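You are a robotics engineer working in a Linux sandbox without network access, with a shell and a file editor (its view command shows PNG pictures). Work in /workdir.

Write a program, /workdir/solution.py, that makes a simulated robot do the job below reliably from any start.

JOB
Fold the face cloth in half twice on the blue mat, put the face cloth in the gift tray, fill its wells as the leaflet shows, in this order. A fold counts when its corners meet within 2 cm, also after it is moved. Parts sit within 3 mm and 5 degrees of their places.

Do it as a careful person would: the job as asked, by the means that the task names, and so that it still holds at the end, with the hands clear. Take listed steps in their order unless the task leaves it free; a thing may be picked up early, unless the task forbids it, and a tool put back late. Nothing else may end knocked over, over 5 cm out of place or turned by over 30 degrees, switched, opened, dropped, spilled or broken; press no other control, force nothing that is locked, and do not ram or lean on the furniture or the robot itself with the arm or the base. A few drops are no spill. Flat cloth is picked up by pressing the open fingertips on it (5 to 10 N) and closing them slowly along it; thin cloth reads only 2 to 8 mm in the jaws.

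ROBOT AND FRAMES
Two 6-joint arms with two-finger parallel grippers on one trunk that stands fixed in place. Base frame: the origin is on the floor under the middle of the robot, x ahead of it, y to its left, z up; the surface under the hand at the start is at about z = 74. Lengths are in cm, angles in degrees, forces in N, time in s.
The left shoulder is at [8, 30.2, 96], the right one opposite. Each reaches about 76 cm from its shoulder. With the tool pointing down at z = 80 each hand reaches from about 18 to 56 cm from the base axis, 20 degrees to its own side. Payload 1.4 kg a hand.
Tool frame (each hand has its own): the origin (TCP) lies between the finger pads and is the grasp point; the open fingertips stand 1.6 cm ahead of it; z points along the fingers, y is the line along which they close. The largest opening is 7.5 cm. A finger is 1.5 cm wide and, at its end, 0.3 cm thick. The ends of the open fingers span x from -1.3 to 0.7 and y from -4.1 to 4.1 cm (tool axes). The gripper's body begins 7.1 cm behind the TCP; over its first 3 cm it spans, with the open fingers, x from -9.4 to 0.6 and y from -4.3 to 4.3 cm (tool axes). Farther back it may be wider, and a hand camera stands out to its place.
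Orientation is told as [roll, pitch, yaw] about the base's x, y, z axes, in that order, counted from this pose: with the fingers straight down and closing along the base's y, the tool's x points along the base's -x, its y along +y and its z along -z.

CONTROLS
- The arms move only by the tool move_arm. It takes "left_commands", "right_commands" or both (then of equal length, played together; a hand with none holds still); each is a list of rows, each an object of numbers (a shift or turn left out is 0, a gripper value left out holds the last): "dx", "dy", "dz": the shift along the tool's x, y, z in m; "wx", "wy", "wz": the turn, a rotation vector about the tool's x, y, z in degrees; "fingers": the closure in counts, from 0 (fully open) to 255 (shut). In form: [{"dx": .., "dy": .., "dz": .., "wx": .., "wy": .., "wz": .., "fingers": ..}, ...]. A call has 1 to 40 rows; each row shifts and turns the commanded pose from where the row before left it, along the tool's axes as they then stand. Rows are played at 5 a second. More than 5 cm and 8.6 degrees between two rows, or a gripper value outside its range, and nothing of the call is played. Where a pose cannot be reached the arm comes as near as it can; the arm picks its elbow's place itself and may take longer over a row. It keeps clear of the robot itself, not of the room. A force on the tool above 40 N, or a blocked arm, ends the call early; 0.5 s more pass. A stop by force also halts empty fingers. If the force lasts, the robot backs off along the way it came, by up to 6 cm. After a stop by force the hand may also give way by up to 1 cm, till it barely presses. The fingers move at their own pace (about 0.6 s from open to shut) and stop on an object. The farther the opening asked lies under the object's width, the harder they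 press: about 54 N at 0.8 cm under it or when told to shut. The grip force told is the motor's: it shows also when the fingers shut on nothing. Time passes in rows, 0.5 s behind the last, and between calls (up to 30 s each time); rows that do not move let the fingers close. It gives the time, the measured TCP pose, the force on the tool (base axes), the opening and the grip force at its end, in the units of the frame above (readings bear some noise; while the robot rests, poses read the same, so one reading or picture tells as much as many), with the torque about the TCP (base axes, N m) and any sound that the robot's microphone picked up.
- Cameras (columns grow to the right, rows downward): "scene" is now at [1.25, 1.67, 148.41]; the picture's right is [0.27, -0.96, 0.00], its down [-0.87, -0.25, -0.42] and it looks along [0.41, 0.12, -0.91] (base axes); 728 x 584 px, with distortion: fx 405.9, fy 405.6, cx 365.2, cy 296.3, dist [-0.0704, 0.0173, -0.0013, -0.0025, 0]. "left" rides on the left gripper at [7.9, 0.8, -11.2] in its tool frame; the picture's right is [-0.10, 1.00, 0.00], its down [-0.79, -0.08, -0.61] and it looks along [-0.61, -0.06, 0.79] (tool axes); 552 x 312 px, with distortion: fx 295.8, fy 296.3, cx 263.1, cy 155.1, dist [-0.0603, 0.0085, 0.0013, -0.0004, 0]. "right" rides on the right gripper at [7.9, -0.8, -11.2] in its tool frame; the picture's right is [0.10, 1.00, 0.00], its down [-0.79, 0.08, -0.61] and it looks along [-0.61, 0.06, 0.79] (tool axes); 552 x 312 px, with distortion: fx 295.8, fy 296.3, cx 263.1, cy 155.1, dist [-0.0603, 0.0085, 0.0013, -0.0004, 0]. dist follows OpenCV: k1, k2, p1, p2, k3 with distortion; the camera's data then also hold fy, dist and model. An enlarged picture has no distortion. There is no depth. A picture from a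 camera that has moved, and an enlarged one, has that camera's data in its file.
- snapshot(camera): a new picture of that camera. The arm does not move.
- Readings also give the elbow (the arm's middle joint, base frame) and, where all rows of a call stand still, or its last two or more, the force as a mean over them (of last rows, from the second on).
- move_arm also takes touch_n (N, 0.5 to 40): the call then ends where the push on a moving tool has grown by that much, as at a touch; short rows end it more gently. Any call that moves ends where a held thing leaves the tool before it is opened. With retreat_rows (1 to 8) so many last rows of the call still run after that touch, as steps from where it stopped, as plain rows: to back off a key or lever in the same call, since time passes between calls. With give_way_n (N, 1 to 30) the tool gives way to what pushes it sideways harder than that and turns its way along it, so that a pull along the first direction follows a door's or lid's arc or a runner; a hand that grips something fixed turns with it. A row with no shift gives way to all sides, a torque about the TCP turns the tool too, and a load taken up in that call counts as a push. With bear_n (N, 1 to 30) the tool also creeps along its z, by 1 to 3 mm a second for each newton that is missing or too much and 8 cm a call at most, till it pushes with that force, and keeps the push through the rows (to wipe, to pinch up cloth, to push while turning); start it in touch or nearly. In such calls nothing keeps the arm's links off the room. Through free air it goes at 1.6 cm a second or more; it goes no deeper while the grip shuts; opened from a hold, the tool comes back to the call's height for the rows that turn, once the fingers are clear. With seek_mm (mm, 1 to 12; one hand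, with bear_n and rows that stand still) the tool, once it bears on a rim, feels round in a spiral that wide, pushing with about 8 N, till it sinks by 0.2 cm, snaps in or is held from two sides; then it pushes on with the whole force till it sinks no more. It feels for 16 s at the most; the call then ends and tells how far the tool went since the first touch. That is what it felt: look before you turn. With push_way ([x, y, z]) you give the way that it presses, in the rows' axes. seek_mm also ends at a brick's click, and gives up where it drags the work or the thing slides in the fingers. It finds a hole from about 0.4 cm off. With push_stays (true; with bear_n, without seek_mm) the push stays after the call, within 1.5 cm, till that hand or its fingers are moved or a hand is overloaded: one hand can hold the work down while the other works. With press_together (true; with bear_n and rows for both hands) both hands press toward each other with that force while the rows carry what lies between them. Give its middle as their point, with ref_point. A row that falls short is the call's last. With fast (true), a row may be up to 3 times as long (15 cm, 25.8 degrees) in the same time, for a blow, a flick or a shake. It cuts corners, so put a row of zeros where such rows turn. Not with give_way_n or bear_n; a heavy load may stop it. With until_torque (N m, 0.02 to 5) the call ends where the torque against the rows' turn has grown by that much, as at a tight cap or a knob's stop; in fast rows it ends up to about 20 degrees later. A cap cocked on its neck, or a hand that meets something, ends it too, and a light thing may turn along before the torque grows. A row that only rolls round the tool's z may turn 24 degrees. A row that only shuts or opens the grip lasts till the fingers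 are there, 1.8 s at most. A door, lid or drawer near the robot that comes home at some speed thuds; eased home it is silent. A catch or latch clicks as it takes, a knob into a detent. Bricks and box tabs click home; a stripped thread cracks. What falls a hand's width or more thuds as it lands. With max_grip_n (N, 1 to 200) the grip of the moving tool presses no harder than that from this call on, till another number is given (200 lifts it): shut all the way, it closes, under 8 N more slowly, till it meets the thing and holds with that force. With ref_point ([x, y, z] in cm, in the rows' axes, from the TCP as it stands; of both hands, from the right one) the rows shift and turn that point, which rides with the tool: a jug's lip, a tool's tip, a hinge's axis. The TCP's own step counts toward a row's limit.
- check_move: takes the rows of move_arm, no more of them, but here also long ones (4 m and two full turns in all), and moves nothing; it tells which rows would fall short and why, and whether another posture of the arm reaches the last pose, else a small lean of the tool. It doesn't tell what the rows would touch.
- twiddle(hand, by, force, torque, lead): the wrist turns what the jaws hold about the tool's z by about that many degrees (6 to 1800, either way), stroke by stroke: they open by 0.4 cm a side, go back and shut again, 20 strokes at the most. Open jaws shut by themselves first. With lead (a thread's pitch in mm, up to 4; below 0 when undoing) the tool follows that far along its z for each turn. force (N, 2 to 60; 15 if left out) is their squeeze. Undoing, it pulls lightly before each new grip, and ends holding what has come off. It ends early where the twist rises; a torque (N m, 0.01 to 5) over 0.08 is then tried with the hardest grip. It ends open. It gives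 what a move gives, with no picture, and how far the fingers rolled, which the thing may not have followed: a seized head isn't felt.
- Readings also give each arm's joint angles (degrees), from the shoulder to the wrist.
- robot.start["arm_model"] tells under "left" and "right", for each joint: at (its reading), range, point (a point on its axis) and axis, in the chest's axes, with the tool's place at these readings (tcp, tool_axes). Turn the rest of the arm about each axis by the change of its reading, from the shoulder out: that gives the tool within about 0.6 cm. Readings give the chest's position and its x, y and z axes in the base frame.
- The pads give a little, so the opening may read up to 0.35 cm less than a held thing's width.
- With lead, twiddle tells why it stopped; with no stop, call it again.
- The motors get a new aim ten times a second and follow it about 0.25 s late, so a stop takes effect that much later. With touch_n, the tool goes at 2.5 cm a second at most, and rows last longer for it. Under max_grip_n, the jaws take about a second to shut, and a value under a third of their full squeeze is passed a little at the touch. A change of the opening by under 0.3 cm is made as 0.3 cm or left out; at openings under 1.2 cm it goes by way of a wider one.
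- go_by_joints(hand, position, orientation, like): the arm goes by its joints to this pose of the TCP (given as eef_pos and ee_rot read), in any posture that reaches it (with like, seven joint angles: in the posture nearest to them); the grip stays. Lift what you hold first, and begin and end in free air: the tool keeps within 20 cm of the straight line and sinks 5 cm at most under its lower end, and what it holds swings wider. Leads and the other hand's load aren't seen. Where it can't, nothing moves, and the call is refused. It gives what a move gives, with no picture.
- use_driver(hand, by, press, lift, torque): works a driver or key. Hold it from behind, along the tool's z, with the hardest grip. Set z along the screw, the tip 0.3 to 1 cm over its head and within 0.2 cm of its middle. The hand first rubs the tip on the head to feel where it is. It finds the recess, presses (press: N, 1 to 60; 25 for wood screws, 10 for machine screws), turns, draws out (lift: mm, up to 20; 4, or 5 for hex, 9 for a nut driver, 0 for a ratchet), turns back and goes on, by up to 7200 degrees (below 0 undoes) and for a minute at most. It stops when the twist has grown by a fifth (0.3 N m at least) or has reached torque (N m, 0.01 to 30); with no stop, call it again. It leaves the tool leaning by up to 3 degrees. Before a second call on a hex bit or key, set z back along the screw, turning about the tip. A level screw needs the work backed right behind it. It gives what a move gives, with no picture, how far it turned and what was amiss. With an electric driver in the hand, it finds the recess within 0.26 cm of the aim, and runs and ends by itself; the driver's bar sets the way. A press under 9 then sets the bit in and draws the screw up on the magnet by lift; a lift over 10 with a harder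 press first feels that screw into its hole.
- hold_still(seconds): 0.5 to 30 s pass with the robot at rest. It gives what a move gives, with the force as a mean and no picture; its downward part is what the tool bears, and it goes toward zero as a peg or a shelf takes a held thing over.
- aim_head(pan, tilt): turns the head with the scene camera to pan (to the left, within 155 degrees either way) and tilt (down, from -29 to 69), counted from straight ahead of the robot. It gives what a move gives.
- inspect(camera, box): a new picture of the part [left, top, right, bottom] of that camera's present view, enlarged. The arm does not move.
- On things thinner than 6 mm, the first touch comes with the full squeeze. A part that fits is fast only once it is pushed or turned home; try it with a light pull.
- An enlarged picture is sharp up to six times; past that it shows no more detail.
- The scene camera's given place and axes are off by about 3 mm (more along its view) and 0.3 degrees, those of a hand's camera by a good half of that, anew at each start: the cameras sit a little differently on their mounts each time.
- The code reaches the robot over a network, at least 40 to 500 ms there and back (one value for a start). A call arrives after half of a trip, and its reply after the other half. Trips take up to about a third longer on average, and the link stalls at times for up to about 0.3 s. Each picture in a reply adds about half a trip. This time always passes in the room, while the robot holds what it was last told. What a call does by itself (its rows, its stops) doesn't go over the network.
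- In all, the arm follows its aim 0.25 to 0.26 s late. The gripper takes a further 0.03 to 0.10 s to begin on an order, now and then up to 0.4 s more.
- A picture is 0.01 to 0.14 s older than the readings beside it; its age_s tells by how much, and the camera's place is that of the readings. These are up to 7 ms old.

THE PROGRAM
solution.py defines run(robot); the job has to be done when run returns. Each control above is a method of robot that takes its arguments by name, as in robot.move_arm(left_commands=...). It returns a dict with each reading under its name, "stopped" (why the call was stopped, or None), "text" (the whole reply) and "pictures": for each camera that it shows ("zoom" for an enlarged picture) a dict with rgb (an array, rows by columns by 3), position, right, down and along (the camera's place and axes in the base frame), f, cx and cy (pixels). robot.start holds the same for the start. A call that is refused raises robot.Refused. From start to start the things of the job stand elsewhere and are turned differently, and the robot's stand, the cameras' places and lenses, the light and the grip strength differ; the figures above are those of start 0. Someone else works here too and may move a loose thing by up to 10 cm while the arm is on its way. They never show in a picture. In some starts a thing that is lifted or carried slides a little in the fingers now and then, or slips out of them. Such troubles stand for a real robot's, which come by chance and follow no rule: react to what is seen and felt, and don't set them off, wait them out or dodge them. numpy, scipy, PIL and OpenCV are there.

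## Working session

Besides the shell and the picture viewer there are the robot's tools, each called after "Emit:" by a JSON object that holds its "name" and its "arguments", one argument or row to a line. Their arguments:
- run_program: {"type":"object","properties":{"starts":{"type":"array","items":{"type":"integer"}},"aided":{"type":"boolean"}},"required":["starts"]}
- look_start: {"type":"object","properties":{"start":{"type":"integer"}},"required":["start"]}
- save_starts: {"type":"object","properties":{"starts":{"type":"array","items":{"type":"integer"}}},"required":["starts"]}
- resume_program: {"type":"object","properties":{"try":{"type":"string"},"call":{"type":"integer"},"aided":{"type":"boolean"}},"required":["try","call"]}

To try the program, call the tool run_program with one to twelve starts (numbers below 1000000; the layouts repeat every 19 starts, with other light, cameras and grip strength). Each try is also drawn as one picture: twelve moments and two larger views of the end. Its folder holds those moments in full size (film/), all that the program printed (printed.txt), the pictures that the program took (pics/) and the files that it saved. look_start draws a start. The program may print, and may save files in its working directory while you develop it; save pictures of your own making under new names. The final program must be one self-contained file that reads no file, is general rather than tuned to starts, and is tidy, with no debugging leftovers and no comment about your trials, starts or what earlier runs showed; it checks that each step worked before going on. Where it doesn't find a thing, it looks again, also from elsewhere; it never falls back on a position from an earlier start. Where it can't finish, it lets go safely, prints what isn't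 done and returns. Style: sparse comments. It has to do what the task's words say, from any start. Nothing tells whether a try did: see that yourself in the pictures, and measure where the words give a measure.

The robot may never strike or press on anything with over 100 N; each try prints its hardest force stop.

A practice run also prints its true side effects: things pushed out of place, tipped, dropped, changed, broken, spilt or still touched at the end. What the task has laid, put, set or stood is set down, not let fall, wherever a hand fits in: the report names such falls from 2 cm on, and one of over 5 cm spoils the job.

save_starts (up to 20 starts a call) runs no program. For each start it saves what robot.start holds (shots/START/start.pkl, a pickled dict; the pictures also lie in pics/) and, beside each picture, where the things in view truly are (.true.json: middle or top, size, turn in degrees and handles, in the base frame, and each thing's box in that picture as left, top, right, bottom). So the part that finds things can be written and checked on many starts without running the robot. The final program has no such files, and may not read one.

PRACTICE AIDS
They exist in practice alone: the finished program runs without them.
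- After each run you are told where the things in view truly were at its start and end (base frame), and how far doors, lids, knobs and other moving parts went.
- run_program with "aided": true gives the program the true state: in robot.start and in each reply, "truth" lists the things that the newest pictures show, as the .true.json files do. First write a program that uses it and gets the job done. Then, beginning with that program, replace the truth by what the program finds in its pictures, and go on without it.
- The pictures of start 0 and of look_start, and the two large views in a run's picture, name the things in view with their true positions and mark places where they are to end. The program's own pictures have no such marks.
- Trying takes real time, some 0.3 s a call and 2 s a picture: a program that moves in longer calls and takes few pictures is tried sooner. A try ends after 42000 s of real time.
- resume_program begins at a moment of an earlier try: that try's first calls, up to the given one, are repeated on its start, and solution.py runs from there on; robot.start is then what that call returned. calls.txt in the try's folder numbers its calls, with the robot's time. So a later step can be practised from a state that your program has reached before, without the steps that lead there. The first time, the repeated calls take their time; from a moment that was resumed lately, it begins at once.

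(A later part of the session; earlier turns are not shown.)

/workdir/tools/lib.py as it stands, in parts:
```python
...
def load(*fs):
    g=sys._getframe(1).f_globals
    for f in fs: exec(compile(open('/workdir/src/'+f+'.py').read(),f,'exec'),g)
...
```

```bash
cd /workdir; cat src/d_wood.py src/e_colour.py
```

```text
MAT_Z = 74.0


def rectangle(half, centre=(0, 0)):
    return np.array([[-1, -1], [1, -1], [1, 1], [-1, 1]]) * np.array(half, float) + centre


def circle(radius, centre=(0, 0), n=24):
    a = np.linspace(0, 2 * np.pi, n, endpoint=False)
    return np.c_[np.cos(a), np.sin(a)] * radius + centre


def along(polygon, gap=0.6):
    """Points on an anticlockwise polygon's sides, with the outward normals."""
    points, normals = [], []
    for a, b in zip(polygon, np.roll(polygon, -1, 0)):
        n = max(1, int(dist(a, b) / gap))
        points.append(a + (b - a) * ((np.arange(n) + 0.5) / n)[:, None])
        normals.append(np.tile(unit([b[1] - a[1], a[0] - b[0]]), (n, 1)))
    return np.vstack(points), np.vstack(normals)


def outside_by(polygon, points):
    """How far points lie outside an anticlockwise convex polygon; below zero within."""
    sides = np.roll(polygon, -1, 0) - polygon
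    sides = sides / np.maximum(np.linalg.norm(sides, axis=1), 1e-9)[:, None]
    d = np.asarray(points, float)[..., None, :2] - polygon
    return (d[..., 0] * sides[:, 1] - d[..., 1] * sides[:, 0]).max(-1)


def sample(image, px):
    px = np.asarray(px, np.float32)
    flat = px.reshape(-1, px.shape[-2], 2)
    out = cv2.remap(image, flat[..., 0], flat[..., 1], cv2.INTER_LINEAR, borderMode=cv2.BORDER_REPLICATE)
    return out.reshape(px.shape[:-1] + image.shape[2:])


class Wooden:
    """A wooden thing on the mat, known by the edges where its wood ends."""

    def __init__(self, pose):
        self.pose = np.array(pose, float)

    def world(self, points, pose=None):
        x, y, yaw = self.pose if pose is None else pose
        return np.asarray(points, float) @ turn(UP, yaw).T + [x, y, MAT_Z]

    def local(self, points):
        return (np.asarray(points, float) - [*self.pose[:2], MAT_Z]) @ turn(UP, self.pose[2])

    def footprint(self):
        return self.world(np.c_[self.OUTLINE, np.zeros(4)])[:, :2]

    def box(self):
        return np.vstack([self.world(np.c_[self.OUTLINE, np.full(4, z)]) for z in (0, self.HEIGHT)])

    def edges(self, eye):
        """The edges seen from eye, in own axes, each with the way out of the wood."""
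        p, n = along(self.OUTLINE, self.GAP)
        return np.c_[p, np.full(len(p), self.HEIGHT)], np.c_[n, np.zeros(len(n))]

    def tone(self, view, blur):
        """A picture in which this wood is lighter than what borders on it."""
        r, b = view.rgb[..., 0].astype(np.float32), view.rgb[..., 2].astype(np.float32)
        return cv2.GaussianBlur(r - self.BLUE * b, (0, 0), blur) / (cv2.GaussianBlur(r + b, (0, 0), 4 + 2 * blur) + 40)


class Board(Wooden):
    OUTLINE, HEIGHT, GAP, BLUE = rectangle((9.5, 13.5)), 0.9, 0.4, 0.3


class Tray(Wooden):
    """x points from the cloth's compartment to the wells."""
    OUTLINE, HEIGHT, GAP, BLUE = rectangle((16.5, 10.0)), 2.8, 0.8, 1.0
    FLOOR, FOAM = 0.5, 1.6
    COMPARTMENT = np.array([-6.5, 0.0, FLOOR])
    INLAY = rectangle((6.2, 9.4), (9.7, 0))
    WELLS = {'tin': circle(2.45, (12.73, 0.15)), 'fizzer': circle(2.05, (12.73, -6.2)),
             'bottle': circle(1.75, (12.73, 6.2)), 'brush': rectangle((1.45, 3.75), (6.56, -4.7)),
             'soap': rectangle((1.35, 3.35), (6.56, 4.78))}

    def well(self, name):
        return self.world(at(self.WELLS[name].mean(0), self.FLOOR))

    def edges(self, eye):
        def through(points, z):
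            return eye[:2] + (points[:, :2] - eye[:2]) * (z - eye[2]) / (points[:, 2:] - eye[2])
        p, n = super().edges(eye)
        facing = ((eye - p) * n).sum(1) > 0.2 * eye[2]
        found = [(p, n), (p[facing] * [1, 1, 0], n[facing])]
        for hole, low, high, sign in [(w, self.FLOOR, self.FOAM, 1) for w in self.WELLS.values()] + [
                (self.INLAY, self.FOAM, self.HEIGHT, -1)]:
            p, n = along(hole)
            for z, other in ((low, high), (high, low)):
                q = np.c_[p, np.full(len(p), z)]
                seen = outside_by(hole, through(q, other)) < -0.03
                if sign > 0:
                    seen &= outside_by(self.INLAY, through(q, self.HEIGHT)) < -0.15
                found.append((q[seen], np.c_[sign * n, np.zeros(len(n))][seen]))
        return np.vstack([f[0] for f in found]), np.vstack([f[1] for f in found])


def edge_normals(view, points, outward):
    px = view.project(points)
    t = view.project(points + 0.01 * np.cross(UP, outward)) - px
    n = np.c_[-t[:, 1], t[:, 0]] / np.maximum(np.linalg.norm(t, axis=1), 1e-9)[:, None]
    return px, n


def edge_hits(view, image, points, outward, reach, hidden=None):
    """Where the wood truly ends near each edge point: pixels, normals, and which were found."""
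    px, n = edge_normals(view, points, outward)
    s = np.arange(-reach - 1, reach + 1.01, 0.5)
    fall = -np.gradient(sample(image, px[:, None] + n[:, None] * s[:, None]), axis=1)
    k = (fall * (1 - 0.3 * (s / s[-1]) ** 2))[:, 1:-1].argmax(1) + 1
    a, b, c = (fall[np.arange(len(k)), k + i] for i in (-1, 0, 1))
    shift = 0.5 * (a - c) / np.minimum(a - 2 * b + c, -1e-9)
    hit = px + n * (s[k] + 0.5 * np.clip(shift, -1, 1))[:, None]
    seen = view.holds(points, 4)
    if hidden is not None:
        seen &= sample(hidden, px[None])[0] == 0
    return hit, n, seen & (b > 0.011) & (abs(shift) < 1), seen


def contrast(image, px, n, gap):
    return np.clip(sample(image, px - gap * n) - sample(image, px + gap * n), -0.12, 0.12)


def search_wooden(view, kind):
    """The best pose for such a thing anywhere on the table."""
    cell, low = 0.5, np.array([5.0, -55.0])
    x, y = np.meshgrid(low[0] + cell * np.arange(160), low[1] + cell * np.arange(300), indexing='ij')
    model = kind([0, 0, 0])
    plan = sample(model.tone(view, 0.8), view.project(np.stack([x, y, np.full_like(x, MAT_Z + kind.HEIGHT / 2)], -1)))
    p, n = model.edges(np.array([0, 0, 1e3]))
    slopes = [np.clip(-4 * np.gradient(cv2.GaussianBlur(plan, (0, 0), 1), axis=a), -0.15, 0.15) for a in (0, 1)]
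    found = []
    for yaw in range(-90, 90, 3):
        R = turn(UP, yaw)
        cells = np.round((p @ R.T)[:, :2] / cell).astype(int) + 42
        score = 0
        for a in (0, 1):
            kernel = np.zeros((85, 85), np.float32)
            np.add.at(kernel, tuple(cells.T), (n @ R.T)[:, a])
            score = score + cv2.filter2D(slopes[a], -1, kernel, borderType=cv2.BORDER_CONSTANT)
        i = np.unravel_index(score.argmax(), score.shape)
        found.append((float(score[i]), x[i], y[i], yaw))
    tries = [kind([px, py, yaw + flip]) for _, px, py, yaw in sorted(found)[-4:] for flip in (0, 180)]
    return max(tries, key=lambda thing: fit_wooden(view, thing, (5, 4, 3, 2)))


def fit_wooden(view, thing, reaches):
    """Moves the thing onto its edges in the picture; gives the share of them that was found."""
    image, x = thing.tone(view, 0.8), np.r_[thing.pose, 1.0]
    for reach in reaches:
        p, n = thing.edges(thing.local(view.pos))
        hit, normal, ok, _ = edge_hits(view, image, thing.world(p * x[3]), n @ turn(UP, x[2]).T, reach)
        if ok.sum() < 20:
            return 0.0

        def misses(x):
            off = view.project(thing.world(p[ok] * x[3], x[:3])) - hit[ok]
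            return np.r_[(off * normal[ok]).sum(1), 300 * (x[3] - 1)]
        x = least_squares(misses, x, loss='soft_l1' if reach > 3 else 'cauchy', max_nfev=30).x
        thing.pose = x[:3]
    return (abs(misses(x)) < 1.5).sum() / len(p)


def place_camera(view, thing, hidden, spread, prior):
    """The turn and shift of a camera that lays the thing's edges on its picture, with their covariance."""
    p, n = thing.edges(thing.local(view.pos))
    p, n = thing.world(p), n @ turn(UP, thing.pose[2]).T
    keep = view.holds(p, -30)
    p, n = p[keep], n[keep]
    if len(p) < 40:
        return None
    soft, sharp = thing.tone(view, 2.0), thing.tone(view, 0.8)
    normal = edge_normals(view, p, n)[1]
    steps = np.arange(-spread, spread + 0.01, 1.25)
    turns = np.stack(np.meshgrid(steps, steps, steps), -1).reshape(-1, 3)
    px = view.project((p - view.pos) @ from_rotvec(turns) + view.pos)
    gain = contrast(soft, px, normal, 4) * (sample(hidden, px) == 0)
    x = np.r_[turns[gain.sum(1).argmax()], 0, 0, 0]
    for reach in (12, 8, 5, 3, 2):
        hit, normal, ok, seen = edge_hits(view.shifted(x), sharp, p, n, reach, hidden)
        if ok.sum() < 30:
            return None

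        def misses(x):
            return np.r_[((view.shifted(x).project(p[ok]) - hit[ok]) * normal[ok]).sum(1), x / prior]
        fit = least_squares(misses, x, loss='cauchy', f_scale=max(0.7, reach / 4), max_nfev=25)
        x = fit.x
    good = abs(fit.fun[:-6]) < 1.2
    return x, np.linalg.inv(fit.jac.T @ fit.jac + 1e-6 * np.eye(6)), good.sum(), good.sum() / seen.sum()


def finger_solids(opening):
    """The two fingers and the gripper's body in tool axes, each as the corners of a convex solid."""
    levels = (((-0.6, 0.35), 0.35, 1.65), ((-2.6, 0.5), 0.8, -1.2), ((-7.0, 0.7), 2.6, -4.3), ((-9.0, 0.7), 2.6, -7.2))
    fingers = [np.array([[x, s * (opening / 2 + y), z] for xs, thick, z in levels for x in xs for y in (0, thick)])
               for s in (-1, 1)]
    return fingers + [np.array([[x, y, z] for x in (-9.4, 0.8) for y in (-4.4, 4.4) for z in (-6.3, -8.0)])]


def cover(view, solids, grow=0):
    """A mask of what these convex solids hide in the picture."""
    mask = np.zeros((view.h, view.w), np.uint8)
    for solid in solids:
        px = np.clip(view.project(solid), -2000, 3000)
        cv2.fillConvexPoly(mask, cv2.convexHull(np.round(px * 8).astype(np.int32)), 1, shift=3)
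    return cv2.dilate(mask, np.ones((2 * grow + 1,) * 2, np.uint8)) if grow else mask


# Colours as log ratios to the mat's, with the range of their shading and the tolerance of their hue.
PALETTE = {
    'mat': ((0.0, 0.0, 0.0), (-0.7, 0.15), 0.06),
    'cream': ((0.74, 0.5, 0.24), (-0.75, 0.1), 0.06),
    'white': ((0.85, 0.66, 0.47), (-0.2, 0.3), 0.05),
    'wood': ((0.66, 0.3, -0.1), (-0.3, 0.15), 0.07),
    'brown': ((0.3, -0.12, -0.6), (-0.8, 0.2), 0.08),
    'amber': ((0.3, -0.7, -1.7), (-0.6, 0.3), 0.25),
    'cyan': ((0.2, 0.5, 0.5), (-0.9, 0.25), 0.09),
    'purple': ((0.55, 0.1, 0.35), (-1.0, 0.2), 0.1),
    'black': ((-0.5, -0.66, -0.8), (-1.0, 0.3), 0.1),
}
COLOURS = list(PALETTE)


def mat_colour(view, area):
    """The colour of the bluest large part of that area of the picture."""
    px = cv2.blur(view.rgb, (5, 5))[area > 0].astype(float)
    blue = np.log((px[:, 2] + 10) / (px[:, 0] + 10))
    lo, hi = np.percentile(blue, (70, 92))
    return np.median(px[(blue >= lo) & (blue <= hi)], 0)


def exposed_like(view, mat):
    """The mat's colour at this picture's exposure."""
    px = cv2.blur(view.rgb, (5, 5))[::3, ::3].reshape(-1, 3).astype(float) + 1
    gain = px[:, 0] / mat[0]
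    off = np.abs(np.log(px / np.minimum(gain[:, None] * mat + 1, 256))).max(1)
    same = (off < 0.07) & (px[:, 0] < 240) & (px[:, 0] > 30)
    return mat * np.percentile(gain[same], 60) if same.mean() > 0.02 else mat * 125 / mat[0]


def colour_shares(view, mat):
    """For each pixel, how likely each colour of the palette is."""
    levels = np.log(np.arange(48) * 255 / 47 + 8).astype(np.float32)
    table = np.stack(np.meshgrid(levels, levels, levels, indexing='ij'), -1).reshape(-1, 3)
    mat, likely = exposed_like(view, mat), []
    for ratio, (dark, light), tolerance in PALETTE.values():
        cost = np.inf
        for shade in np.linspace(dark, light, 7):
            d = table - np.log(np.minimum(mat * np.exp(np.add(ratio, shade)), 255) + 8).astype(np.float32)
            level = d.mean(1)
            cost = np.minimum(cost, (((d - level[:, None]) ** 2).sum(1)) / tolerance ** 2 + (level / 0.15) ** 2)
        likely.append((1 + cost / 4) ** -3)
    likely = np.stack(likely, -1)
    likely /= 0.5 * (likely.max(1) + likely.sum(1))[:, None] + 0.004
    index = np.round(cv2.GaussianBlur(view.rgb, (0, 0), 0.8) * (47 / 255)).astype(int) @ [48 * 48, 48, 1]
    return dict(zip(COLOURS, np.moveaxis(likely[index], -1, 0).copy()))
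```

```bash
cd /workdir; cat src/f_goods.py src/g_clothsee.py
```

```text
class Good:
    """A thing to be packed: its edges and the colours of its skin, about its middle, with z up."""

    def __init__(self, name, size, cue, rests):
        self.name, self.size, self.cue = name, np.array(size, float), cue
        self.round = size[0] == size[1]
        self.rests = [from_rotvec(r) for r in rests]
        self.edges, self.skin = [], []

    def rim(self, radius, z, below, above):
        """A ring between two faces, each given by the slope of its normal."""
        for a in np.linspace(0, 360, int(14 * radius), endpoint=False):
            normals = [way(a) * np.cos(np.radians(s)) + UP * np.sin(np.radians(s)) for s in (below, above)]
            self.edges.append((way(a) * radius + UP * z, way(a + 90), *normals, np.zeros(3)))

    def barrel(self, radius, low, high, colours):
        for a in range(0, 360, 15):
            for z in np.linspace(low, high, int((high - low) / 0.6) + 2)[1:-1]:
                self.edges.append((way(a) * radius + UP * z, UP, way(a - 7.5), way(a + 7.5), np.ones(3)))
                if a % 30 == 0:
                    self.skin.append((way(a) * radius + UP * z, way(a), colours))

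    def disc(self, radius, z, colours):
        for p in np.vstack([circle(0.8 * radius, n=12), circle(0.4 * radius, n=6)]):
            self.skin.append((at(p, z), UP * np.sign(z), colours))

    def line(self, a, b, one, other):
        a, b = np.array(a, float), np.array(b, float)
        n = int(dist(a, b) / 0.5)
        self.edges += [(a + (b - a) * (i + 0.5) / n, unit(b - a), one, other, np.zeros(3)) for i in range(n)]

    def block(self, half, lift, colours):
        axes, half = np.eye(3), np.array(half, float)
        for i in range(3):
            u, v, w = (axes[(i + k) % 3] for k in range(3))
            for s in (-1, 1):
                for t in (-1, 1):
                    mid = (s * v + t * w) * (half - 0.03) + UP * lift
                    self.line(mid - u * (half - 0.2), mid + u * (half - 0.2), s * v, t * w)
                for a in np.linspace(-1, 1, int(half @ v / 0.45) + 1):
                    for b in np.linspace(-1, 1, int(half @ w / 0.45) + 1):
                        p = s * u * half + (a * v + b * w) * (half - 0.4) + UP * lift
                        self.skin.append((p, s * u, colours(p, s * u)))

    def done(self):
        self.points, self.tangents, self.one, self.other, smooth = np.array(self.edges, np.float32).swapaxes(0, 1)
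        self.smooth = smooth[:, 0] > 0
        self.spots, self.normals = (np.array([s[k] for s in self.skin], np.float32) for k in (0, 1))
        self.paints = {c: np.array([s[2] == c for s in self.skin]) for c in {s[2] for s in self.skin} if c}
        self.hull = np.vstack([self.points[~self.smooth], self.spots])
        return self


def make_goods():
    """The goods, in the leaflet's order."""
    upright, on_side, over = (0, 0, 0), (90, 0, 0), (180, 0, 0)
    tin = Good('tin', (4.6, 4.6, 2.8), 'white cream', (upright, on_side, over))
    tin.rim(2.22, 1.38, 0, 90), tin.rim(2.24, -1.4, -90, 0)
    tin.barrel(2.24, -1.4, 1.4, ''), tin.disc(2.1, 1.4, 'white cream'), tin.disc(2.1, -1.4, '')

    fizzer = Good('fizzer', (3.8, 3.8, 3.2), 'cyan', (upright, on_side))
    fizzer.rim(1.84, 1.11, 0, 80), fizzer.rim(1.87, -1.54, -90, 0)
    fizzer.barrel(1.86, -1.6, 1.2, 'cyan'), fizzer.disc(1.6, 1.45, 'cyan white'), fizzer.disc(1.7, -1.6, 'cyan white')

    bottle = Good('bottle', (3.2, 3.2, 7.6), 'amber', (upright, on_side))
    bottle.rim(1.6, -3.77, -90, 0), bottle.rim(1.57, 1.12, 0, 25), bottle.rim(0.96, 3.77, 0, 90), bottle.rim(0.96, 2.28, 0, 0)
    bottle.barrel(1.57, -3.8, 1.2, 'amber cream'), bottle.barrel(0.94, 2.3, 3.8, 'black')
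    bottle.disc(0.95, 3.8, 'black'), bottle.disc(1.5, -3.8, 'amber')
    bottle.skin += [(way(a) * 1.45 + UP * z, way(a) + 0.4 * UP, 'amber') for a in range(0, 360, 20) for z in (0.8, 1.3)]

    soap = Good('soap', (6.4, 2.4, 4.6), 'purple', (upright, on_side, (0, 90, 0)))
    soap.block((3.2, 1.2, 2.3), 0, lambda p, n: 'cream white' if abs(p[0]) < 1.7 else 'purple')
    for x in (-1.77, 1.77):
        for s in (-1, 1):
            soap.line((x, s * 1.2, -2.2), (x, s * 1.2, 2.2), [0, s, 0], [0, s, 0])
            soap.line((x, -1.1, s * 2.3), (x, 1.1, s * 2.3), s * UP, s * UP)

    brush = Good('brush', (7.2, 2.6, 3.5), 'bristles', (upright, on_side, over))
    brush.block((3.6, 1.3, 1.13), -0.58, lambda p, n: '' if n[2] > 0 else 'brown wood')
    brush.skin += [((0.75 * i, 0.72 * j, 1.8), UP, 'tips') for i in range(-4, 5) for j in (-1, 0, 1)]
    brush.skin += [((0.75 * i, 0.6 * j, 1.2), unit([0, j, 0.3]), 'bristles') for i in range(-4, 5) for j in (-1, 1)]
    return [g.done() for g in (tin, fizzer, bottle, brush, soap)]


class Sight:
    """A picture made ready for matching the goods."""

    def __init__(self, view, mat, near, hidden=None, sharpest=22.0):
        scale = view.f[0] / dist(view.pos, near)
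        self.view = view.scaled(min(1.0, sharpest / scale))
        self.scale = min(scale, sharpest)
        self.open = np.ones((self.view.h, self.view.w), np.float32)
        if hidden is not None:
            self.open -= cv2.resize(hidden, (self.view.w, self.view.h), interpolation=cv2.INTER_NEAREST)
        self.open[[0, -1]] = self.open[:, [0, -1]] = 0
        self.maps = colour_shares(self.view, mat)
        light = cv2.GaussianBlur(np.log(self.view.rgb.astype(np.float32) + 25), (0, 0), 0.9)
        gy, gx = np.gradient(light, axis=(0, 1))
        power = (gx * gx + gy * gy).sum(-1) + 0.035 ** 2
        self.maps['slant'] = np.dstack([(gx * gx - gy * gy).sum(-1) / power, 2 * (gx * gy).sum(-1) / power])
        grey = light.mean(-1)
        spots = self.soften(grey, 0.1) - self.soften(grey, 0.35)
        self.maps['tips'] = np.clip(spots / 0.12, -0.5, 1) * np.minimum(1, self.get('white cream', 0) + 0.3)
        self.maps['bristles'] = np.clip(self.soften(np.minimum(abs(spots), 0.15), 0.4) / 0.1, 0, 1) ** 2

    def soften(self, image, blur):
        return cv2.GaussianBlur(image, (0, 0), max(0.3, blur * self.scale))

    def get(self, names, blur):
        if (names, blur) not in self.maps:
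            image = sum(self.maps[n] for n in names.split())
            if names == 'tips':
                image = ndi.maximum_filter(image, 1 + 2 * int(2.2 * blur * self.scale))
            image = self.soften(image, blur)
            self.maps[names, blur] = image * np.hypot(1, 0.75 * blur * self.scale) if names == 'slant' else np.minimum(image, 1)
        return self.maps[names, blur]

    def match(self, good, places, axes, blur):
        """How well the edges and the colours agree, for each of these poses."""
        axes, places = np.asarray(axes, np.float32), np.asarray(places, np.float32)[:, None]
        eye = (self.view.pos.astype(np.float32) - places) @ axes
        back = axes.swapaxes(1, 2)
        a, b = (((eye - good.points) * n).sum(-1) > 0 for n in (good.one, good.other))
        px = self.view.project(good.points @ back + places)
        t = self.view.project((good.points + 0.1 * good.tangents) @ back + places) - px
        weight = np.where(good.smooth, a ^ b, a | b) * sample(self.open, px)
        slant = sample(self.get('slant', blur), px)
        agree = -(slant[..., 0] * (t[..., 0] ** 2 - t[..., 1] ** 2) + slant[..., 1] * 2 * t[..., 0] * t[..., 1])
        agree = np.tanh(1.5 * agree / ((t * t).sum(-1) + 0.1))
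        edges = (agree * weight).sum(1) / (weight.sum(1) + 3)
        px = self.view.project(good.spots @ back + places)
        facing = np.clip(((eye - good.spots) * good.normals).sum(-1) / np.linalg.norm(eye, axis=-1), 0, 0.5)
        facing, total, count = facing * sample(self.open, px), 0, 0
        for paint, which in good.paints.items():
            seen = facing[:, which].sum(1) + 1.5
            total += (sample(self.get(paint, blur / 2), px[:, which]) * facing[:, which]).sum(1) / seen
            count += 1 - 1.5 / seen
        return edges, (total + 0.05) / (count + 0.2)

    def score(self, good, places, axes, blur):
        edges, colours = self.match(good, places, axes, blur)
        return edges + 0.6 * colours


def climb(score, x, spread, blurs, count=160):
    """Finds the best x nearby: random trials, drawn ever closer round the best ones."""
    dice, x, spread = np.random.default_rng(0), np.array(x, float), np.array(spread, float)
    shape = np.diag(spread ** 2)
    for blur in blurs:
        trials = np.vstack([x, dice.multivariate_normal(x, shape, count)])
        best = trials[np.argsort(-score(trials, blur))[:count // 8]]
        weights = np.linspace(1, 0.2, len(best))
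        shape = 0.3 * shape + 0.7 * np.cov((best - x).T, aweights=weights) + 0.25 * np.outer(best[0] - x, best[0] - x)
        x = np.average(best, 0, weights)
    return x, float(score(x[None], blurs[-1])[0])


class Found:
    """A good as it was seen."""

    def __init__(self, good, p, R, score):
        self.good, self.p, self.R, self.score = good, p, R, score

    def solid(self):
        return self.good.hull @ self.R.T + self.p


def resting(good, rest, x, board):
    """Poses from rows of (x, y, yaw, two tilts), let down on the mat and the board, and how unlikely each is."""
    axes = from_rotvec(x[:, 2:3] * UP) @ rest
    places = np.c_[x[:, :2], np.full(len(x), MAT_Z)]
    outline = board.footprint()
    off = outside_by(outline, places)
    tilt = np.c_[x[:, 3:], np.zeros(len(x))]
    hull = good.hull @ axes.swapaxes(1, 2)
    edge = (off > -0.3) & (outside_by(outline, hull + places[:, None]).min(1) < 0.3)
    axes = from_rotvec(tilt * edge[:, None]) @ axes
    hull = good.hull @ axes.swapaxes(1, 2)
    on_mat = -hull[..., 2].min(1)
    on_board = np.where(outside_by(outline, hull + places[:, None]) < 0, board.HEIGHT - hull[..., 2], 0).max(1)
    places[:, 2] += np.maximum(on_mat, on_board)
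    gap = np.where(edge & (off > 0.3), np.minimum(abs(on_mat - on_board), np.linalg.norm(tilt, axis=1) / 10 + (on_board > on_mat)), 0)
    return places, axes, 0.08 * gap + (1e-3 if good.round else 3e-3) * np.linalg.norm(tilt, axis=1)


def settle_fit(sights, good, rest, x, board, spread, blurs):
    def score(x, blur):
        places, axes, odd = resting(good, rest, x, board)
        return np.mean([s.score(good, places, axes, blur) for s in sights], 0) - odd - 0.06 * (rest[2, 2] < 0.9)
    x, value = climb(score, x, spread, blurs)
    places, axes, _ = resting(good, rest, x[None], board)
    found = Found(good, places[0], axes[0], value)
    found.rest, found.x = rest, x
    return found


def seek_good(sight, good, board, allowed, count=5):
    """The likeliest poses of a good in the picture, best first."""
    cue = sight.get(good.cue, 0.9) - 0.7 * sight.get(good.cue, 3.0)
    rows, cols = np.nonzero((cue == ndi.maximum_filter(cue, int(3 * sight.scale))) & (cue > 0.03) & (sight.open > 0))
    peaks = sight.view.on_level(np.c_[cols, rows], MAT_Z + 2.8)
    order = np.argsort(-cue[rows, cols])
    seeds = []
    for peak in peaks[order][allowed(peaks[order])][:count]:
        for k, rest in enumerate(good.rests):
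            upright = abs(rest[2, 2]) > 0.9
            yaws = [0] if good.round and upright else np.arange(0, 180 if good.name == 'soap' or upright else 360, 15)
            steps = np.arange(-1.8, 1.9, 0.6)
            x = np.stack(np.meshgrid(peak[0] + steps, peak[1] + steps, yaws, 0, 0), -1).reshape(-1, 5)
            places, axes, _ = resting(good, rest, x, board)
            value = sight.score(good, places, axes, 0.3)
            seeds.append((value.max(), k, x[value.argmax()]))
    seeds.sort(key=lambda s: -s[0])
    seeds = [s for s in seeds if s[1] == 0][:2] + [s for s in seeds if s[1] > 0][:3]
    found = [settle_fit([sight], good, good.rests[k], x, board, (0.4, 0.4, 7, 10, 10), (0.25, 0.2, 0.15, 0.12, 0.08, 0.08))
             for _, k, x in seeds]
    return sorted(found, key=lambda f: -f.score)


CLOTH_SIDE = 27.6
CLOTH_TOP = MAT_Z + 0.6


def cloth_mask(view, mat, area):
    """The largest patch of cloth within that area of the picture."""
    shares = colour_shares(view, mat)
    cloth = shares['cream'] + shares['purple'] + shares['white']
    patches, count = ndi.label(ndi.binary_opening((cloth + shares['wood'] > 0.45) & (area > 0), iterations=1))
    if not count:
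        return np.zeros_like(area)
    best = 1 + ndi.sum(cloth, patches, np.arange(1, count + 1)).argmax()
    return ndi.binary_fill_holes(patches == best).astype(np.uint8)


def outline_of(view, mask, z=CLOTH_TOP, gap=0.2):
    """The mask's outline on that level, anticlockwise and evenly spaced."""
    contours = cv2.findContours(mask, cv2.RETR_EXTERNAL, cv2.CHAIN_APPROX_NONE)[0]
    if not contours or max(map(len, contours)) < 40:
        return np.zeros((0, 2))
    points = ndi.gaussian_filter1d(view.on_level(max(contours, key=len)[:, 0], z)[:, :2], 1, axis=0, mode='wrap')
    if cv2.contourArea(points.astype(np.float32), True) < 0:
        points = points[::-1]
    run = np.r_[0, np.cumsum(np.linalg.norm(np.diff(points, axis=0), axis=1))]
    return np.stack([np.interp(np.arange(0, run[-1], gap), run, c) for c in points.T], -1)


def fit_line(points):
    """A point on the best line, its direction (as the points run), and the points' scatter."""
    mean = points.mean(0)
    _, s, vt = np.linalg.svd(points - mean, full_matrices=False)
    return mean, vt[0] * np.sign(vt[0] @ (points[-1] - points[0])), s[1] / np.sqrt(len(points))


def crossing(one, other):
    return one[0] + one[1] * np.linalg.lstsq(np.c_[one[1], -other[1]], other[0] - one[0], rcond=None)[0][0]


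class Corner:
    """A corner of an outline: its place, the headings of its two sides, and how far it is from a crisp right angle."""

    def __init__(self, outline, i, reach=17):
        ring = np.roll(outline, -i, 0)
        ahead, behind = fit_line(ring[2:reach]), fit_line(ring[-2:-reach:-1])
        self.p = crossing(ahead, behind)
        self.ahead, self.behind = heading(ahead[1]), heading(behind[1])
        self.angle = (self.behind - self.ahead) % 360
        self.blunt = np.linalg.norm(ring[np.arange(-4, 5)] - self.p, axis=1).min()
        self.flaw = abs(self.angle - 88) / 30 + self.blunt / 0.3 + (ahead[2] + behind[2]) / 0.15


def corners_of(outline):
    if len(outline) < 60:
        return []
    before, after = outline - np.roll(outline, 8, 0), np.roll(outline, -8, 0) - outline
    bend = np.degrees(np.arctan2(before[:, 0] * after[:, 1] - before[:, 1] * after[:, 0], (before * after).sum(1)))
    peaks = np.nonzero((bend > 45) & (bend == ndi.maximum_filter1d(bend, 13, mode='wrap')))[0]
    return sorted((Corner(outline, i) for i in peaks), key=lambda c: c.flaw)
```

```bash
cd /workdir; cat tools/t7.py tools/t6.py tools/lib.py tools/sh.py tools/build.sh exp/common.py exp/e6.py; ls runs
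```

```text
import sys,time; sys.path.insert(0,'tools')
from lib import *
load('a_geom'); np.set_printoptions(precision=1,suppress=True,linewidth=200)
ALL=pickle.load(open('data/calfit.pkl','rb'));M=pickle.load(open('data/cal21.pkl','rb'))['model']
J=[0,1,3,4,5,6]
def screws(h,q):
    m=M[h];pts=np.array(m['point'])+[0,0,96];ax=np.array(m['axis']);Rt=np.eye(3);t=np.zeros(3);out=[]
    for j in J:
        a=Rt@ax[j];c=Rt@pts[j]+t;out.append((a,c));Q=turn(a,q[j]-m['at'][j]);Rt=Q@Rt;t=Q@(t-c)+c
    return out,Rt@(np.array(m['tcp'])+[0,0,96])+t
def basis(h,q,p,R,cam,kind):
    S,tcp=screws(h,q);B=[];sd=[]
    tw=[np.r_[a,np.cross(a,cam-c)*np.pi/180] for a,c in S]
    B+=tw;sd+=[2]*6
    for e in np.eye(3): B.append(np.r_[0,0,0,e]);sd.append(.5)
    if 'mount' in kind:
        for e in R.T: B.append(np.r_[0,0,0,e]);sd.append(.2)
        for e in R.T: B.append(np.r_[e,0,0,0]);sd.append(.2)
    if 'tool' in kind:
        for e in R.T: B.append(np.r_[e,np.cross(e,cam-p)*np.pi/180]);sd.append(2)
    if 'tilt' in kind:
        for e in np.eye(3): B.append(np.r_[e,np.cross(e,cam-[40,0,74])*np.pi/180]);sd.append(.3)
    if 'sag' in kind:
        for j in (1,2,3,4):
            a,c=S[j];com=S[5][1]*.7+.3*p if j<3 else S[5][1]*.3+.7*p
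            B.append(tw[j]*(np.cross(com-c,-UP)@a)/(30 if j<3 else 8));sd.append(1)
    return np.array(B).T,np.array(sd)
for kind in ('','mount','mount tilt','mount tilt sag','mount tilt sag tool'):
    print('==',kind)
    for n,L in ALL.items():
        for h in ('right',):
            D=[l for l in L if l[0]==h and l[8]>.6 and l[7]>60];A=[];y=[];Bs=[]
            for _,_,p,R,q,x,C,k,sh,cam,dp in D:
                B,sd=basis(h,q,p,R,cam,kind);W=np.linalg.cholesky(np.linalg.inv(C*1.0+np.diag([.1]*3+[.03]*3)**2)).T
                A.append(W@B);y.append(W@x);Bs.append(B)
            th=np.linalg.lstsq(np.vstack(A+[np.diag(1/sd)]),np.r_[np.concatenate(y),0*sd],rcond=None)[0]
            e=np.array([l[5]-B@th for l,B in zip(D,Bs)]);et=np.array([r[3:]+np.cross(r[:3],l[2]-l[9])*np.pi/180 for r,l in zip(e,D)])
            print(n,h[0],len(D),'rms rot',e[:,:3].std(0).round(2)*10,'tcp mm',10*np.sqrt((et**2).mean(0)),'off',th[:6],'base',th[6:9]*10,th[9:] if 'tool' in kind else th[18:])
import sys,time; sys.path.insert(0,'tools')
from lib import *
load('a_geom','d_wood'); np.set_printoptions(precision=1,suppress=True,linewidth=200)
ALL={}
for n in (21,29,45,27,31,37):
    d=pickle.load(open(f'data/cal{n}.pkl','rb')); v=asview(d['scene'],View);W=[]
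    for kind,z in((Tray,'tray'),(Board,'board')):
        w=search_wooden(v,kind);fit_wooden(asview(d[z],View),w,(8,5,3));W.append(w)
    ALL[n]=[];t0=time.time()
    for h,name,v,p,R,q,ap,aR,F in d['looks']:
        v=asview(v,View);hid=cover(v,[s@R.T+p for s in finger_solids(7.5)],5)
        r=place_camera(v,W[name=='board'],hid,7.5,np.array([6,6,6,2,2,2.]))
        if r is None: print(n,h,'none');continue
        x,C,k,share=r;E=from_rotvec(x[:3]);dp=E@(p-v.pos)+v.pos+x[3:]-p
        ALL[n].append((h,name,p,R,np.array(q),x,C,k,share,v.pos,dp))
        if n in (27,37) and h=='left': print(h[0],name[0],np.array(q)[[0,1,3,4,5,6]].round(0),k,'%.2f'%share,'rot',x[:3],'tool',R.T@x[:3],'dp',dp*10,'tool',R.T@dp*10,'sd',np.sqrt(np.diag(C))[:3].max().round(2))
    print(n,time.time()-t0)
pickle.dump(ALL,open('data/calfit.pkl','wb'))
import json,pickle,glob,os,sys
from PIL import Image
def load(*fs):
    g=sys._getframe(1).f_globals
    for f in fs: exec(compile(open('/workdir/src/'+f+'.py').read(),f,'exec'),g)
def pic(path):
    import numpy as np
    d=json.load(open(path.replace('.png','.json'))); d['rgb']=np.array(Image.open(path).convert('RGB')); return d
def sheet(ims,cols,path='/workdir/pics/a.png',w=None):
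    import numpy as np
    ims=[Image.fromarray(np.asarray(i)) if not isinstance(i,Image.Image) else i for i in ims]
    if w: ims=[i.resize((w,int(i.height*w/i.width)),Image.LANCZOS) for i in ims]
    W=max(i.width for i in ims);rows=[ims[k:k+cols] for k in range(0,len(ims),cols)]
    H=[max(i.height for i in r) for r in rows]
    S=Image.new('RGB',(W*min(cols,len(ims)),sum(H)))
    for j,r in enumerate(rows):
        for k,i in enumerate(r): S.paste(i,(W*k,sum(H[:j])))
    S.save(path)
def asview(d,V):
    v=V.__new__(V); v.__dict__.update(d); return v
import sys; sys.path.insert(0,'/workdir/tools')
from lib import *
# sh.py runprefix cols width [first last] : contact sheet of a run's pictures
d=sorted(glob.glob('/workdir/runs/'+sys.argv[1]+'*'))[-1]
f=[x for x in sorted(glob.glob(d+'/pics/*.png')) if not os.path.basename(x).startswith('000')]
if len(sys.argv)>4: f=eval('f['+sys.argv[4]+']') if ':' in sys.argv[4] else [f[int(i)] for i in sys.argv[4].split(',')]
print([os.path.basename(x)[:-4] for x in f])
sheet([Image.open(x).convert('RGB') for x in f],int(sys.argv[2]),w=int(sys.argv[3]))
#!/bin/bash
# usage: build.sh files...   (concatenate into solution.py)
cd /workdir; cat "$@" > solution.py; python3 -m py_compile solution.py && wc -l solution.py

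import pickle,time
from PIL import Image
np.set_printoptions(precision=1,suppress=True,linewidth=170)
def truth(b,name='face cloth'):
    for t in b.last.get('truth',[]):
        if t['name']==name and 'centre' in t: return t
def show(b,tag=''):
    t=truth(b)
    print(tag,'t=%.0f'%b.last['time'],*(f"{h.name[0]} {h.p} Fz{h.force[2]} op{h.opening}" for h in b.hands if h.p[2]<94 or h.opening<1.5),b.last['stopped'] or '',[k for k in b.last if 'out of reach' in k] or '')
    if t: print('      C',str(t['own_corners']).replace(', ',','),'open',t.get('lies_open'),'top',t['top_z'],{k:v for k,v in t.items() if k not in('name','centre','corners','top_z','own_corners','lies_open')} or '')
def tip_low(R,w=7.5):
    return -min((R@np.array([x,y,1.6]))[2] for x in(-.6,.3) for y in(-w/2-.3,w/2+.3))
def body(robot):
    s=robot.start
    if 'arm_model' not in s: s['arm_model']=ARM_MODEL
    b=Body(robot)
    for h in b.hands:
        if h.opening<1.5: h.width=0
    return b
ARM_MODEL= {'left': {'at': [-7.2, 15.17, 0.0, 92.04, 72.65, 90.25, -7.48], 'range': [[-148.0, 173.0], [-88.0, 118.0], [0.0, 0.0], [2.0, 175.0], [-88.0, 88.0], [2.0, 178.0], [-118.0, 118.0]], 'point': [[6.0, 30.0, -4.09], [7.98, 30.25, 0.0], [7.98, 30.25, 0.0], [14.84, 31.11, 25.48], [39.82, 34.27, 23.96], [43.76, 34.77, 16.57], [39.85, 34.29, 13.03]], 'axis': [[0.0, 0.0, -1.0], [-0.1253, 0.9921, 0.0], [0.0, 0.0, 0.0], [-0.1253, 0.9921, 0.0], [-0.1253, 0.9921, 0.0], [0.9921, 0.1253, 0.0025], [-0.0019, -0.0046, 1.0]], 'slides': [False, False, False, False, False, False, False], 'tcp': [35.47, 34.37, -0.08], 'tool_axes': [[-1.0, 0.0049, -0.0019], [0.0049, 1.0, 0.0046], [0.0019, 0.0046, -1.0]]}, 'right': {'at': [49.86, 28.6, 0.0, 73.27, 77.72, 89.64, 49.62], 'range': [[-148.0, 173.0], [-88.0, 118.0], [0.0, 0.0], [2.0,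 175.0], [-88.0, 88.0], [2.0, 178.0], [-118.0, 118.0]], 'point': [[6.0, -30.0, -4.09], [7.29, -28.47, 0.0], [7.29, -28.47, 0.0], [15.43, -18.81, 23.18], [31.68, 0.46, 24.01], [34.27, 3.52, 16.64], [31.72, 0.54, 13.08]], 'axis': [[0.0, 0.0, 1.0], [-0.7645, 0.6446, 0.0], [0.0, 0.0, 0.0], [-0.7645, 0.6446, 0.0], [-0.7645, 0.6446, 0.0], [-0.6446, -0.7645, -0.0072], [-0.0001, 0.0096, -1.0]], 'slides': [False, False, False, False, False, False, False], 'tcp': [27.32, 0.64, -0.01], 'tool_axes': [[-1.0, -0.0042, 0.0001], [-0.0042, 0.9999, 0.0096], [-0.0001, 0.0096, -1.0]]}}
T0=time.time()
def rt(): return 'real %.0f'%(time.time()-T0)
def corners(b): return np.array(truth(b)['own_corners'])
def pinch(b,h,inner,inward,w,lean=0,flip=False,force=6,rows=8,keep=1.):
    """inner: where the inner finger lands; inward: heading from the edge into the cloth"""
    d=way(inward); yaw=inward+(90 if flip else -90); yaw=wrap(yaw)
    R=grip_axes(yaw,lean)
    off=-(R@np.array([-.3,0,1.6])); off[2]=0
    p=at(inner,0)-d*w/2+off
    z=74+tip_low(R,w)
    b.jaws([h],w)
    b.move({h:[(at(p,z+8),R),(at(p,z+2),R)]})
    dn=(R.T@-UP).tolist()
    b.play({h:[(h.aim_p,R,None)]*6},bear_n=force,push_way=dn);show(b,'bear');print(b.last['text'].split('\n')[-1])
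    h.aim_p=at(h.aim_p,h.p[2])
    b.snap(h.name)
    b.play({h:[(h.aim_p+d*keep*(w-x)/2,R,x) for x in np.linspace(w,0,rows+1)[1:]]+[(h.aim_p+d*keep*w/2,R,0)]*2},bear_n=force,push_way=dn);show(b,'closed');print(b.last['text'].split('\n')[-1],rt())
    h.aim_p=at(h.aim_p,h.p[2])
    b.snap(h.name)
    return R
def tool_at(point,R,w,which):
    """TCP that puts the fingertip on the tool's y side `which` at point"""
    return point-R@np.array([-.3,which*w/2,1.6])
def pinch2(b,h,edge,inward,w,out=1.,tip=12,lean=0,flip=False,force=6,rows=8,keep=1.,slide=0,pics=True):
    d=way(inward);n=np.cross(UP,d); yaw=wrap(inward+(90 if flip else -90))
    R=turn(n,-tip)@grip_axes(yaw,lean)
    s=1 if R[:,1]@d<0 else -1   # outer finger's side
    o=at(edge,74.1)-d*out
    p=tool_at(o,R,w,s)
    b.jaws([h],w)
    b.move({h:[(p+UP*8,R),(p+UP*.8,R)]})
    dn=(R.T@-UP).tolist()
    b.play({h:[(h.aim_p,R,None)]*12},bear_n=force,push_way=dn);show(b,'bear want z %.1f'%p[2])
    h.aim_p=at(h.aim_p,h.p[2]);o[2]+=h.p[2]-p[2]
    if pics: b.snap(h.name)
    tr=[]
    if slide:
        tr+=[(tool_at(o+d*x,R,w,s),R,None) for x in np.linspace(0,slide,6)[1:]];o=o+d*slide
    tr+=[(tool_at(o+d*keep*(w-x)*np.cos(np.radians(tip)),R,x,s),R,x) for x in np.linspace(w,0,rows+1)[1:]]
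    tr=tr+tr[-1:]*2; tr=[(p_,R_,tr[max(i-1,0)][2] if i else None) for i,(p_,R_,_) in enumerate(tr)]
    b.play({h:tr},bear_n=force,push_way=dn);show(b,'closed '+rt())
    h.aim_p=at(h.aim_p,h.p[2])
    if pics: b.snap(h.name)
    return R

def run(robot):
    b=body(robot);L,R=b.hands
    park={L:L.kin.pose(np.array([102,33,99,0,0,0,0.])),R:R.kin.pose(np.array([-35,24,98,0,0,0,0.]))}
    b.sweep(park,step=4.5)
    b.head(24,58);sc=b.snap('scene');T=b.seen['truth']+robot.start['truth']
    get=lambda n:[t for t in T if t['name']==n and 'centre' in t][0]
    tr=get('gift tray');c=np.array(tr['centre']);u=way(tr['yaw']+90);bd=np.array(get('goods board')['centre'])
    out={'truth':T,'scene':sc.__dict__,'model':robot.start['arm_model'],'looks':[]}
    out['tray']=b.zoom(sc,[c+[x*16,y*13,0] for x in(-1,1) for y in(-1,1)],pad=8).__dict__
    out['board']=b.zoom(sc,[bd+[x*12,y*15,0] for x in(-1,1) for y in(-1,1)],pad=8).__dict__
    g=np.random.default_rng(1)
    for h,tgt,n,name in((R,c+u*7,13,'tray'),(L,c+u*7,6,'tray'),(L,bd,7,'board')):
        poses=[]
        for _ in range(20000):
            yaw,lean,tip=g.uniform(-180,180),g.uniform(-10,40),g.uniform(-25,25)*(g.random()<.5)
            Rr=grip_axes(yaw,lean,tip);d=g.uniform(20,36)+(6 if name=='board' else 0)
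            cam=tgt-Rr@unit([-.72,0,.69])*d;p=cam-Rr@[7.9,0,-11.2]
            if p[2]<(82 if name=='tray' else 86) or p[0]>52 or (p[0]<25 and p[2]<96) or cam[0]<20 or h.kin.margin(p,Rr)<6: continue
            poses.append((p,Rr))
            if len(poses)==n: break
        poses.sort(key=lambda q:h.kin.polar(*q)[3])
        for p,Rr in poses:
            b.go(h,at(h.aim_p,max(h.aim_p[2],88)))
            b.sweep({h:(at(p,max(p[2],88)),Rr)},step=4.5);b.go(h,p,Rr)
            v=b.snap(h.name);r=b.last
            out['looks'].append((h.name,name,v.__dict__,h.p.copy(),h.R.copy(),r[h.name+'_joint angles'],h.aim_p.copy(),h.aim_R.copy(),h.force.copy()))
        if name=='board' or h is R:
            b.go(h,at(h.aim_p,max(h.aim_p[2],92)));b.sweep({h:park[h]},step=4.5)
    pickle.dump(out,open('cal.pkl','wb'));print(rt(),len(out['looks']))
002_start1
003_start0
004_start0
005_start0
006_start8
007_start8
008_start8
009_start8
010_start8
011_start0
011_start1
011_start2
011_start3
011_start4
011_start5
011_start6
011_start7
011_start8
011_start9
012_start10
012_start11
012_start12
012_start13
012_start14
012_start15
012_start16
012_start17
012_start18
013_start21
013_start27
013_start29
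013_start31
013_start37
013_start45
```

View /workdir/start0/pics/000_scene.png

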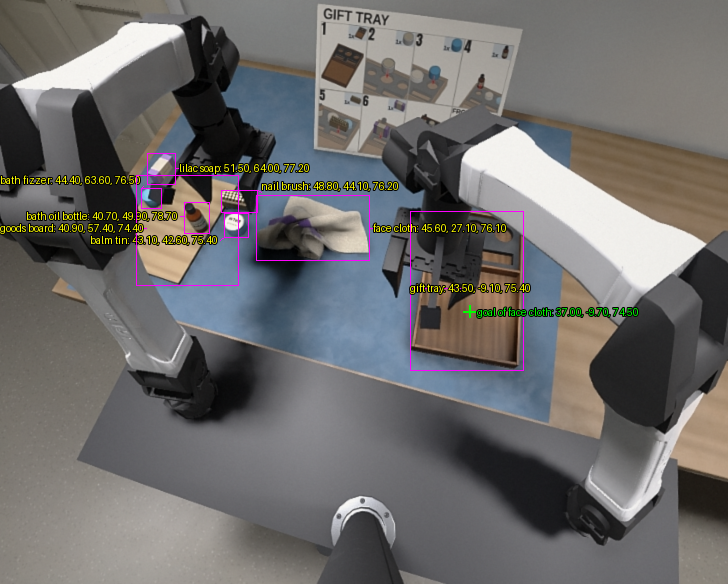

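```bash
cd /workdir; cat > tools/t12.py <<'E'
import sys,time; sys.path.insert(0,'tools')
from lib import *
load('a_geom','d_wood'); np.set_printoptions(precision=0,suppress=True,linewidth=200)
import matplotlib
E
python3 -c "import matplotlib; print(matplotlib.__version__)"; cat tools/t9.py; cat tools/t11.py; python3 - <<'E'
import pickle
d=pickle.load(open('/workdir/data/survey8.pkl','rb'))
seen=set()
for t in d['truth']:
    k=(t['name'],'centre' in t)
    if k in seen: continue
    seen.add(k); print(str(t)[:500])
print(d.keys())
E
```

```text
import sys,time; sys.path.insert(0,'tools')
from lib import *
load('a_geom','d_wood','e_colour','f_goods'); np.set_printoptions(precision=1,suppress=True,linewidth=200)
def T(d,n,k='centre'): return [t for t in d['truth'] if t['name']==n and k in t][0]
NAMES=dict(tin='balm tin',fizzer='bath fizzer',bottle='bath oil bottle',brush='nail brush',soap='lilac soap')
def draw(im,v,f,col=(255,0,0)):
    g=f.good;eye=(v.pos-f.p)@f.R;a,b=(((eye-g.points)*n).sum(-1)>0 for n in(g.one,g.other));vis=np.where(g.smooth,a^b,a|b)
    for q in v.project(g.points[vis]@f.R.T+f.p): cv2.circle(im,tuple(np.round(q*8).astype(int)),10,col,-1,cv2.LINE_AA,3)
    for c,w in g.paints.items():
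        if c=='tips':
            for q in v.project(g.spots[w]@f.R.T+f.p): cv2.circle(im,tuple(np.round(q*8).astype(int)),12,(0,160,0),-1,cv2.LINE_AA,3)
if __name__=='__main__':
  G=make_goods();ims=[]
  for n in eval(sys.argv[1]):
    d=pickle.load(open(f'data/survey{n}.pkl','rb')); v=asview(d['scene'],View);z=asview(d['goods'],View)
    mat=mat_colour(v,cover(v,[np.c_[rectangle((18,35),(42,20)),np.full(4,74)]]))
    bd=Board(d['wood'][1]);off=bd.pose[:2]-T(d,'goods board')['centre'][:2]
    S=Sight(z,mat,at(bd.pose,74));t0=time.time();o=[]
    for g in G:
        F=seek_good(S,g,bd,lambda p:(p[:,0]>12)&(p[:,0]<58)&(p[:,1]<82)&(p[:,1]>24));f=F[0];t=T(d,NAMES[g.name])
        other=max([x.score for x in F if dist(x.p,f.p)>2 or x.rest is not f.rest]+[0])
        s1=f.score
        if NAMES[g.name] in d:
            zz=asview(d[NAMES[g.name]],View);S2=Sight(zz,mat,f.p)
            f=settle_fit([S2],g,f.rest,f.x,bd,(.2,.2,3,6,6),(.15,.1,.08,.06,.04,.04,.04))
            im=zz.rgb.copy();draw(im,zz,f);h,w=im.shape[:2];r=int(min(h,w)*.34);ims.append(im[h//2-r:h//2+r,w//2-r:w//2+r])
        o.append('%s %s t%d/%d %.2f(%.2f)>%.2f'%(g.name[:2],str((f.p-t['centre']-at(off,0))*10).replace('.',',')[1:-1].replace('  ',' '),np.degrees(np.arccos(min(1,f.R[2,2]))),t['tilt'],s1,other,f.score))
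    print(n,' | '.join(o),'%.0fs'%(time.time()-t0))
  sheet(ims[:20],5,w=290)
import sys; sys.path.insert(0,'tools')
exec(open('tools/t9.py').read().split("if __name__")[0]); load('g_clothsee')
ims=[]
for n in range(19):
    d=pickle.load(open(f'data/survey{n}.pkl','rb')); v=asview(d['scene'],View);z=asview(d['face cloth'],View)
    mat=mat_colour(v,cover(v,[np.c_[rectangle((18,35),(42,20)),np.full(4,74)]]));tr,bd=Tray(d['wood'][0]),Board(d['wood'][1])
    t=T(d,'face cloth');c=t['centre'];off=tr.pose[:2]-T(d,'gift tray')['centre'][:2]
    area=cover(z,[np.c_[rectangle((19,19),(41,c[1])),np.full(4,74)]])&(1-cover(z,[tr.box(),bd.box()],2))
    m=cloth_mask(z,mat,area);o=outline_of(z,m);C=corners_of(o);oc=np.array(t['own_corners'])[:,:2]+off
    im=z.rgb.copy();cv2.polylines(im,[z.project(np.c_[o,np.full(len(o),CLOTH_TOP)]).round().astype('i4')],True,(255,0,0),2)
    for k,q in enumerate(C[:4]): cv2.putText(im,str(k),tuple(z.project(at(q.p,CLOTH_TOP)).astype(int)),0,1.5,(0,255,0),3)
    ims.append(im[90:490,100:630])
    print(n,*['c%d(%.1f) a%d b%.2f F%.1f |'%(np.linalg.norm(oc-q.p,axis=1).argmin(),np.linalg.norm(oc-q.p,axis=1).min(),q.angle,q.blunt,q.flaw) for q in C[:4]])
sheet(ims,5,w=290)
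{'name': 'face cloth', 'centre': [34.2, 9.8, 76.2], 'corners': [[31.7, -4.2, 74.3], [39.8, -0.8, 76.7], [43.5, 15.4, 74.4], [30.1, 19.3, 75.4]], 'top_z': 80.0, 'own_corners': [[36.8, 16.9, 74.8], [28.9, 10.5, 74.3], [31.7, -4.2, 74.3], [43.5, 15.4, 74.4]], 'lies_open': 0.33}
{'name': 'blue mat', 'top': [52.2, 12.0, 74.0], 'size': [100.0, 75.5], 'yaw': 90.0}
{'name': 'gift tray', 'top': [32.2, -21.6, 74.5], 'size': [18.8, 18.8], 'yaw': 91.0}
{'name': 'gift tray', 'centre': [38.7, -21.5, 75.4], 'size': [20.0, 33.0, 2.8], 'yaw': -89.0, 'tilt': 0, 'foot_top_z': [74.0, 76.8]}
{'name': 'bath oil bottle', 'centre': [42.5, 29.4, 77.8], 'size': [3.2, 3.2, 7.6], 'yaw': 71.0, 'tilt': 0, 'foot_top_z': [74.0, 81.6]}
{'name': 'balm tin', 'centre': [32.7, 27.6, 75.4], 'size': [4.6, 4.6, 2.8], 'yaw': 137.0, 'tilt': 0, 'foot_top_z': [74.0, 76.8]}
{'name': 'bath fizzer', 'centre': [20.2, 55.8, 76.2], 'size': [3.8, 3.8, 3.2], 'yaw': -132.0, 'tilt': 32, 'foot_top_z': [73.7, 78.7]}
{'name': 'lilac soap', 'centre': [43.5, 55.9, 77.0], 'size': [6.4, 2.4, 4.6], 'yaw': -76.0, 'tilt': 13, 'foot_top_z': [74.0, 80.0]}
{'name': 'nail brush', 'centre': [24.9, 33.7, 76.3], 'size': [7.2, 2.6, 3.5], 'yaw': -118.0, 'tilt': 9, 'foot_top_z': [74.0, 78.6]}
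{'name': 'goods board', 'centre': [34.2, 45.4, 74.4], 'size': [19.0, 27.0, 0.9], 'yaw': -91.0, 'tilt': 0, 'foot_top_z': [74.0, 74.9], 'box': [204, 238, 307, 336]}
dict_keys(['truth', 'scene', 'goods', 'face cloth', 'gift tray', 'bath oil bottle', 'balm tin', 'bath fizzer', 'lilac soap', 'nail brush', 'fix', 'wood'])Traceback (most recent call last):
  File "<string>", line 1, in <module>
    import matplotlib; print(matplotlib.__version__)
    ^^^^^^^^^^^^^^^^^
ModuleNotFoundError: No module named 'matplotlib'
```

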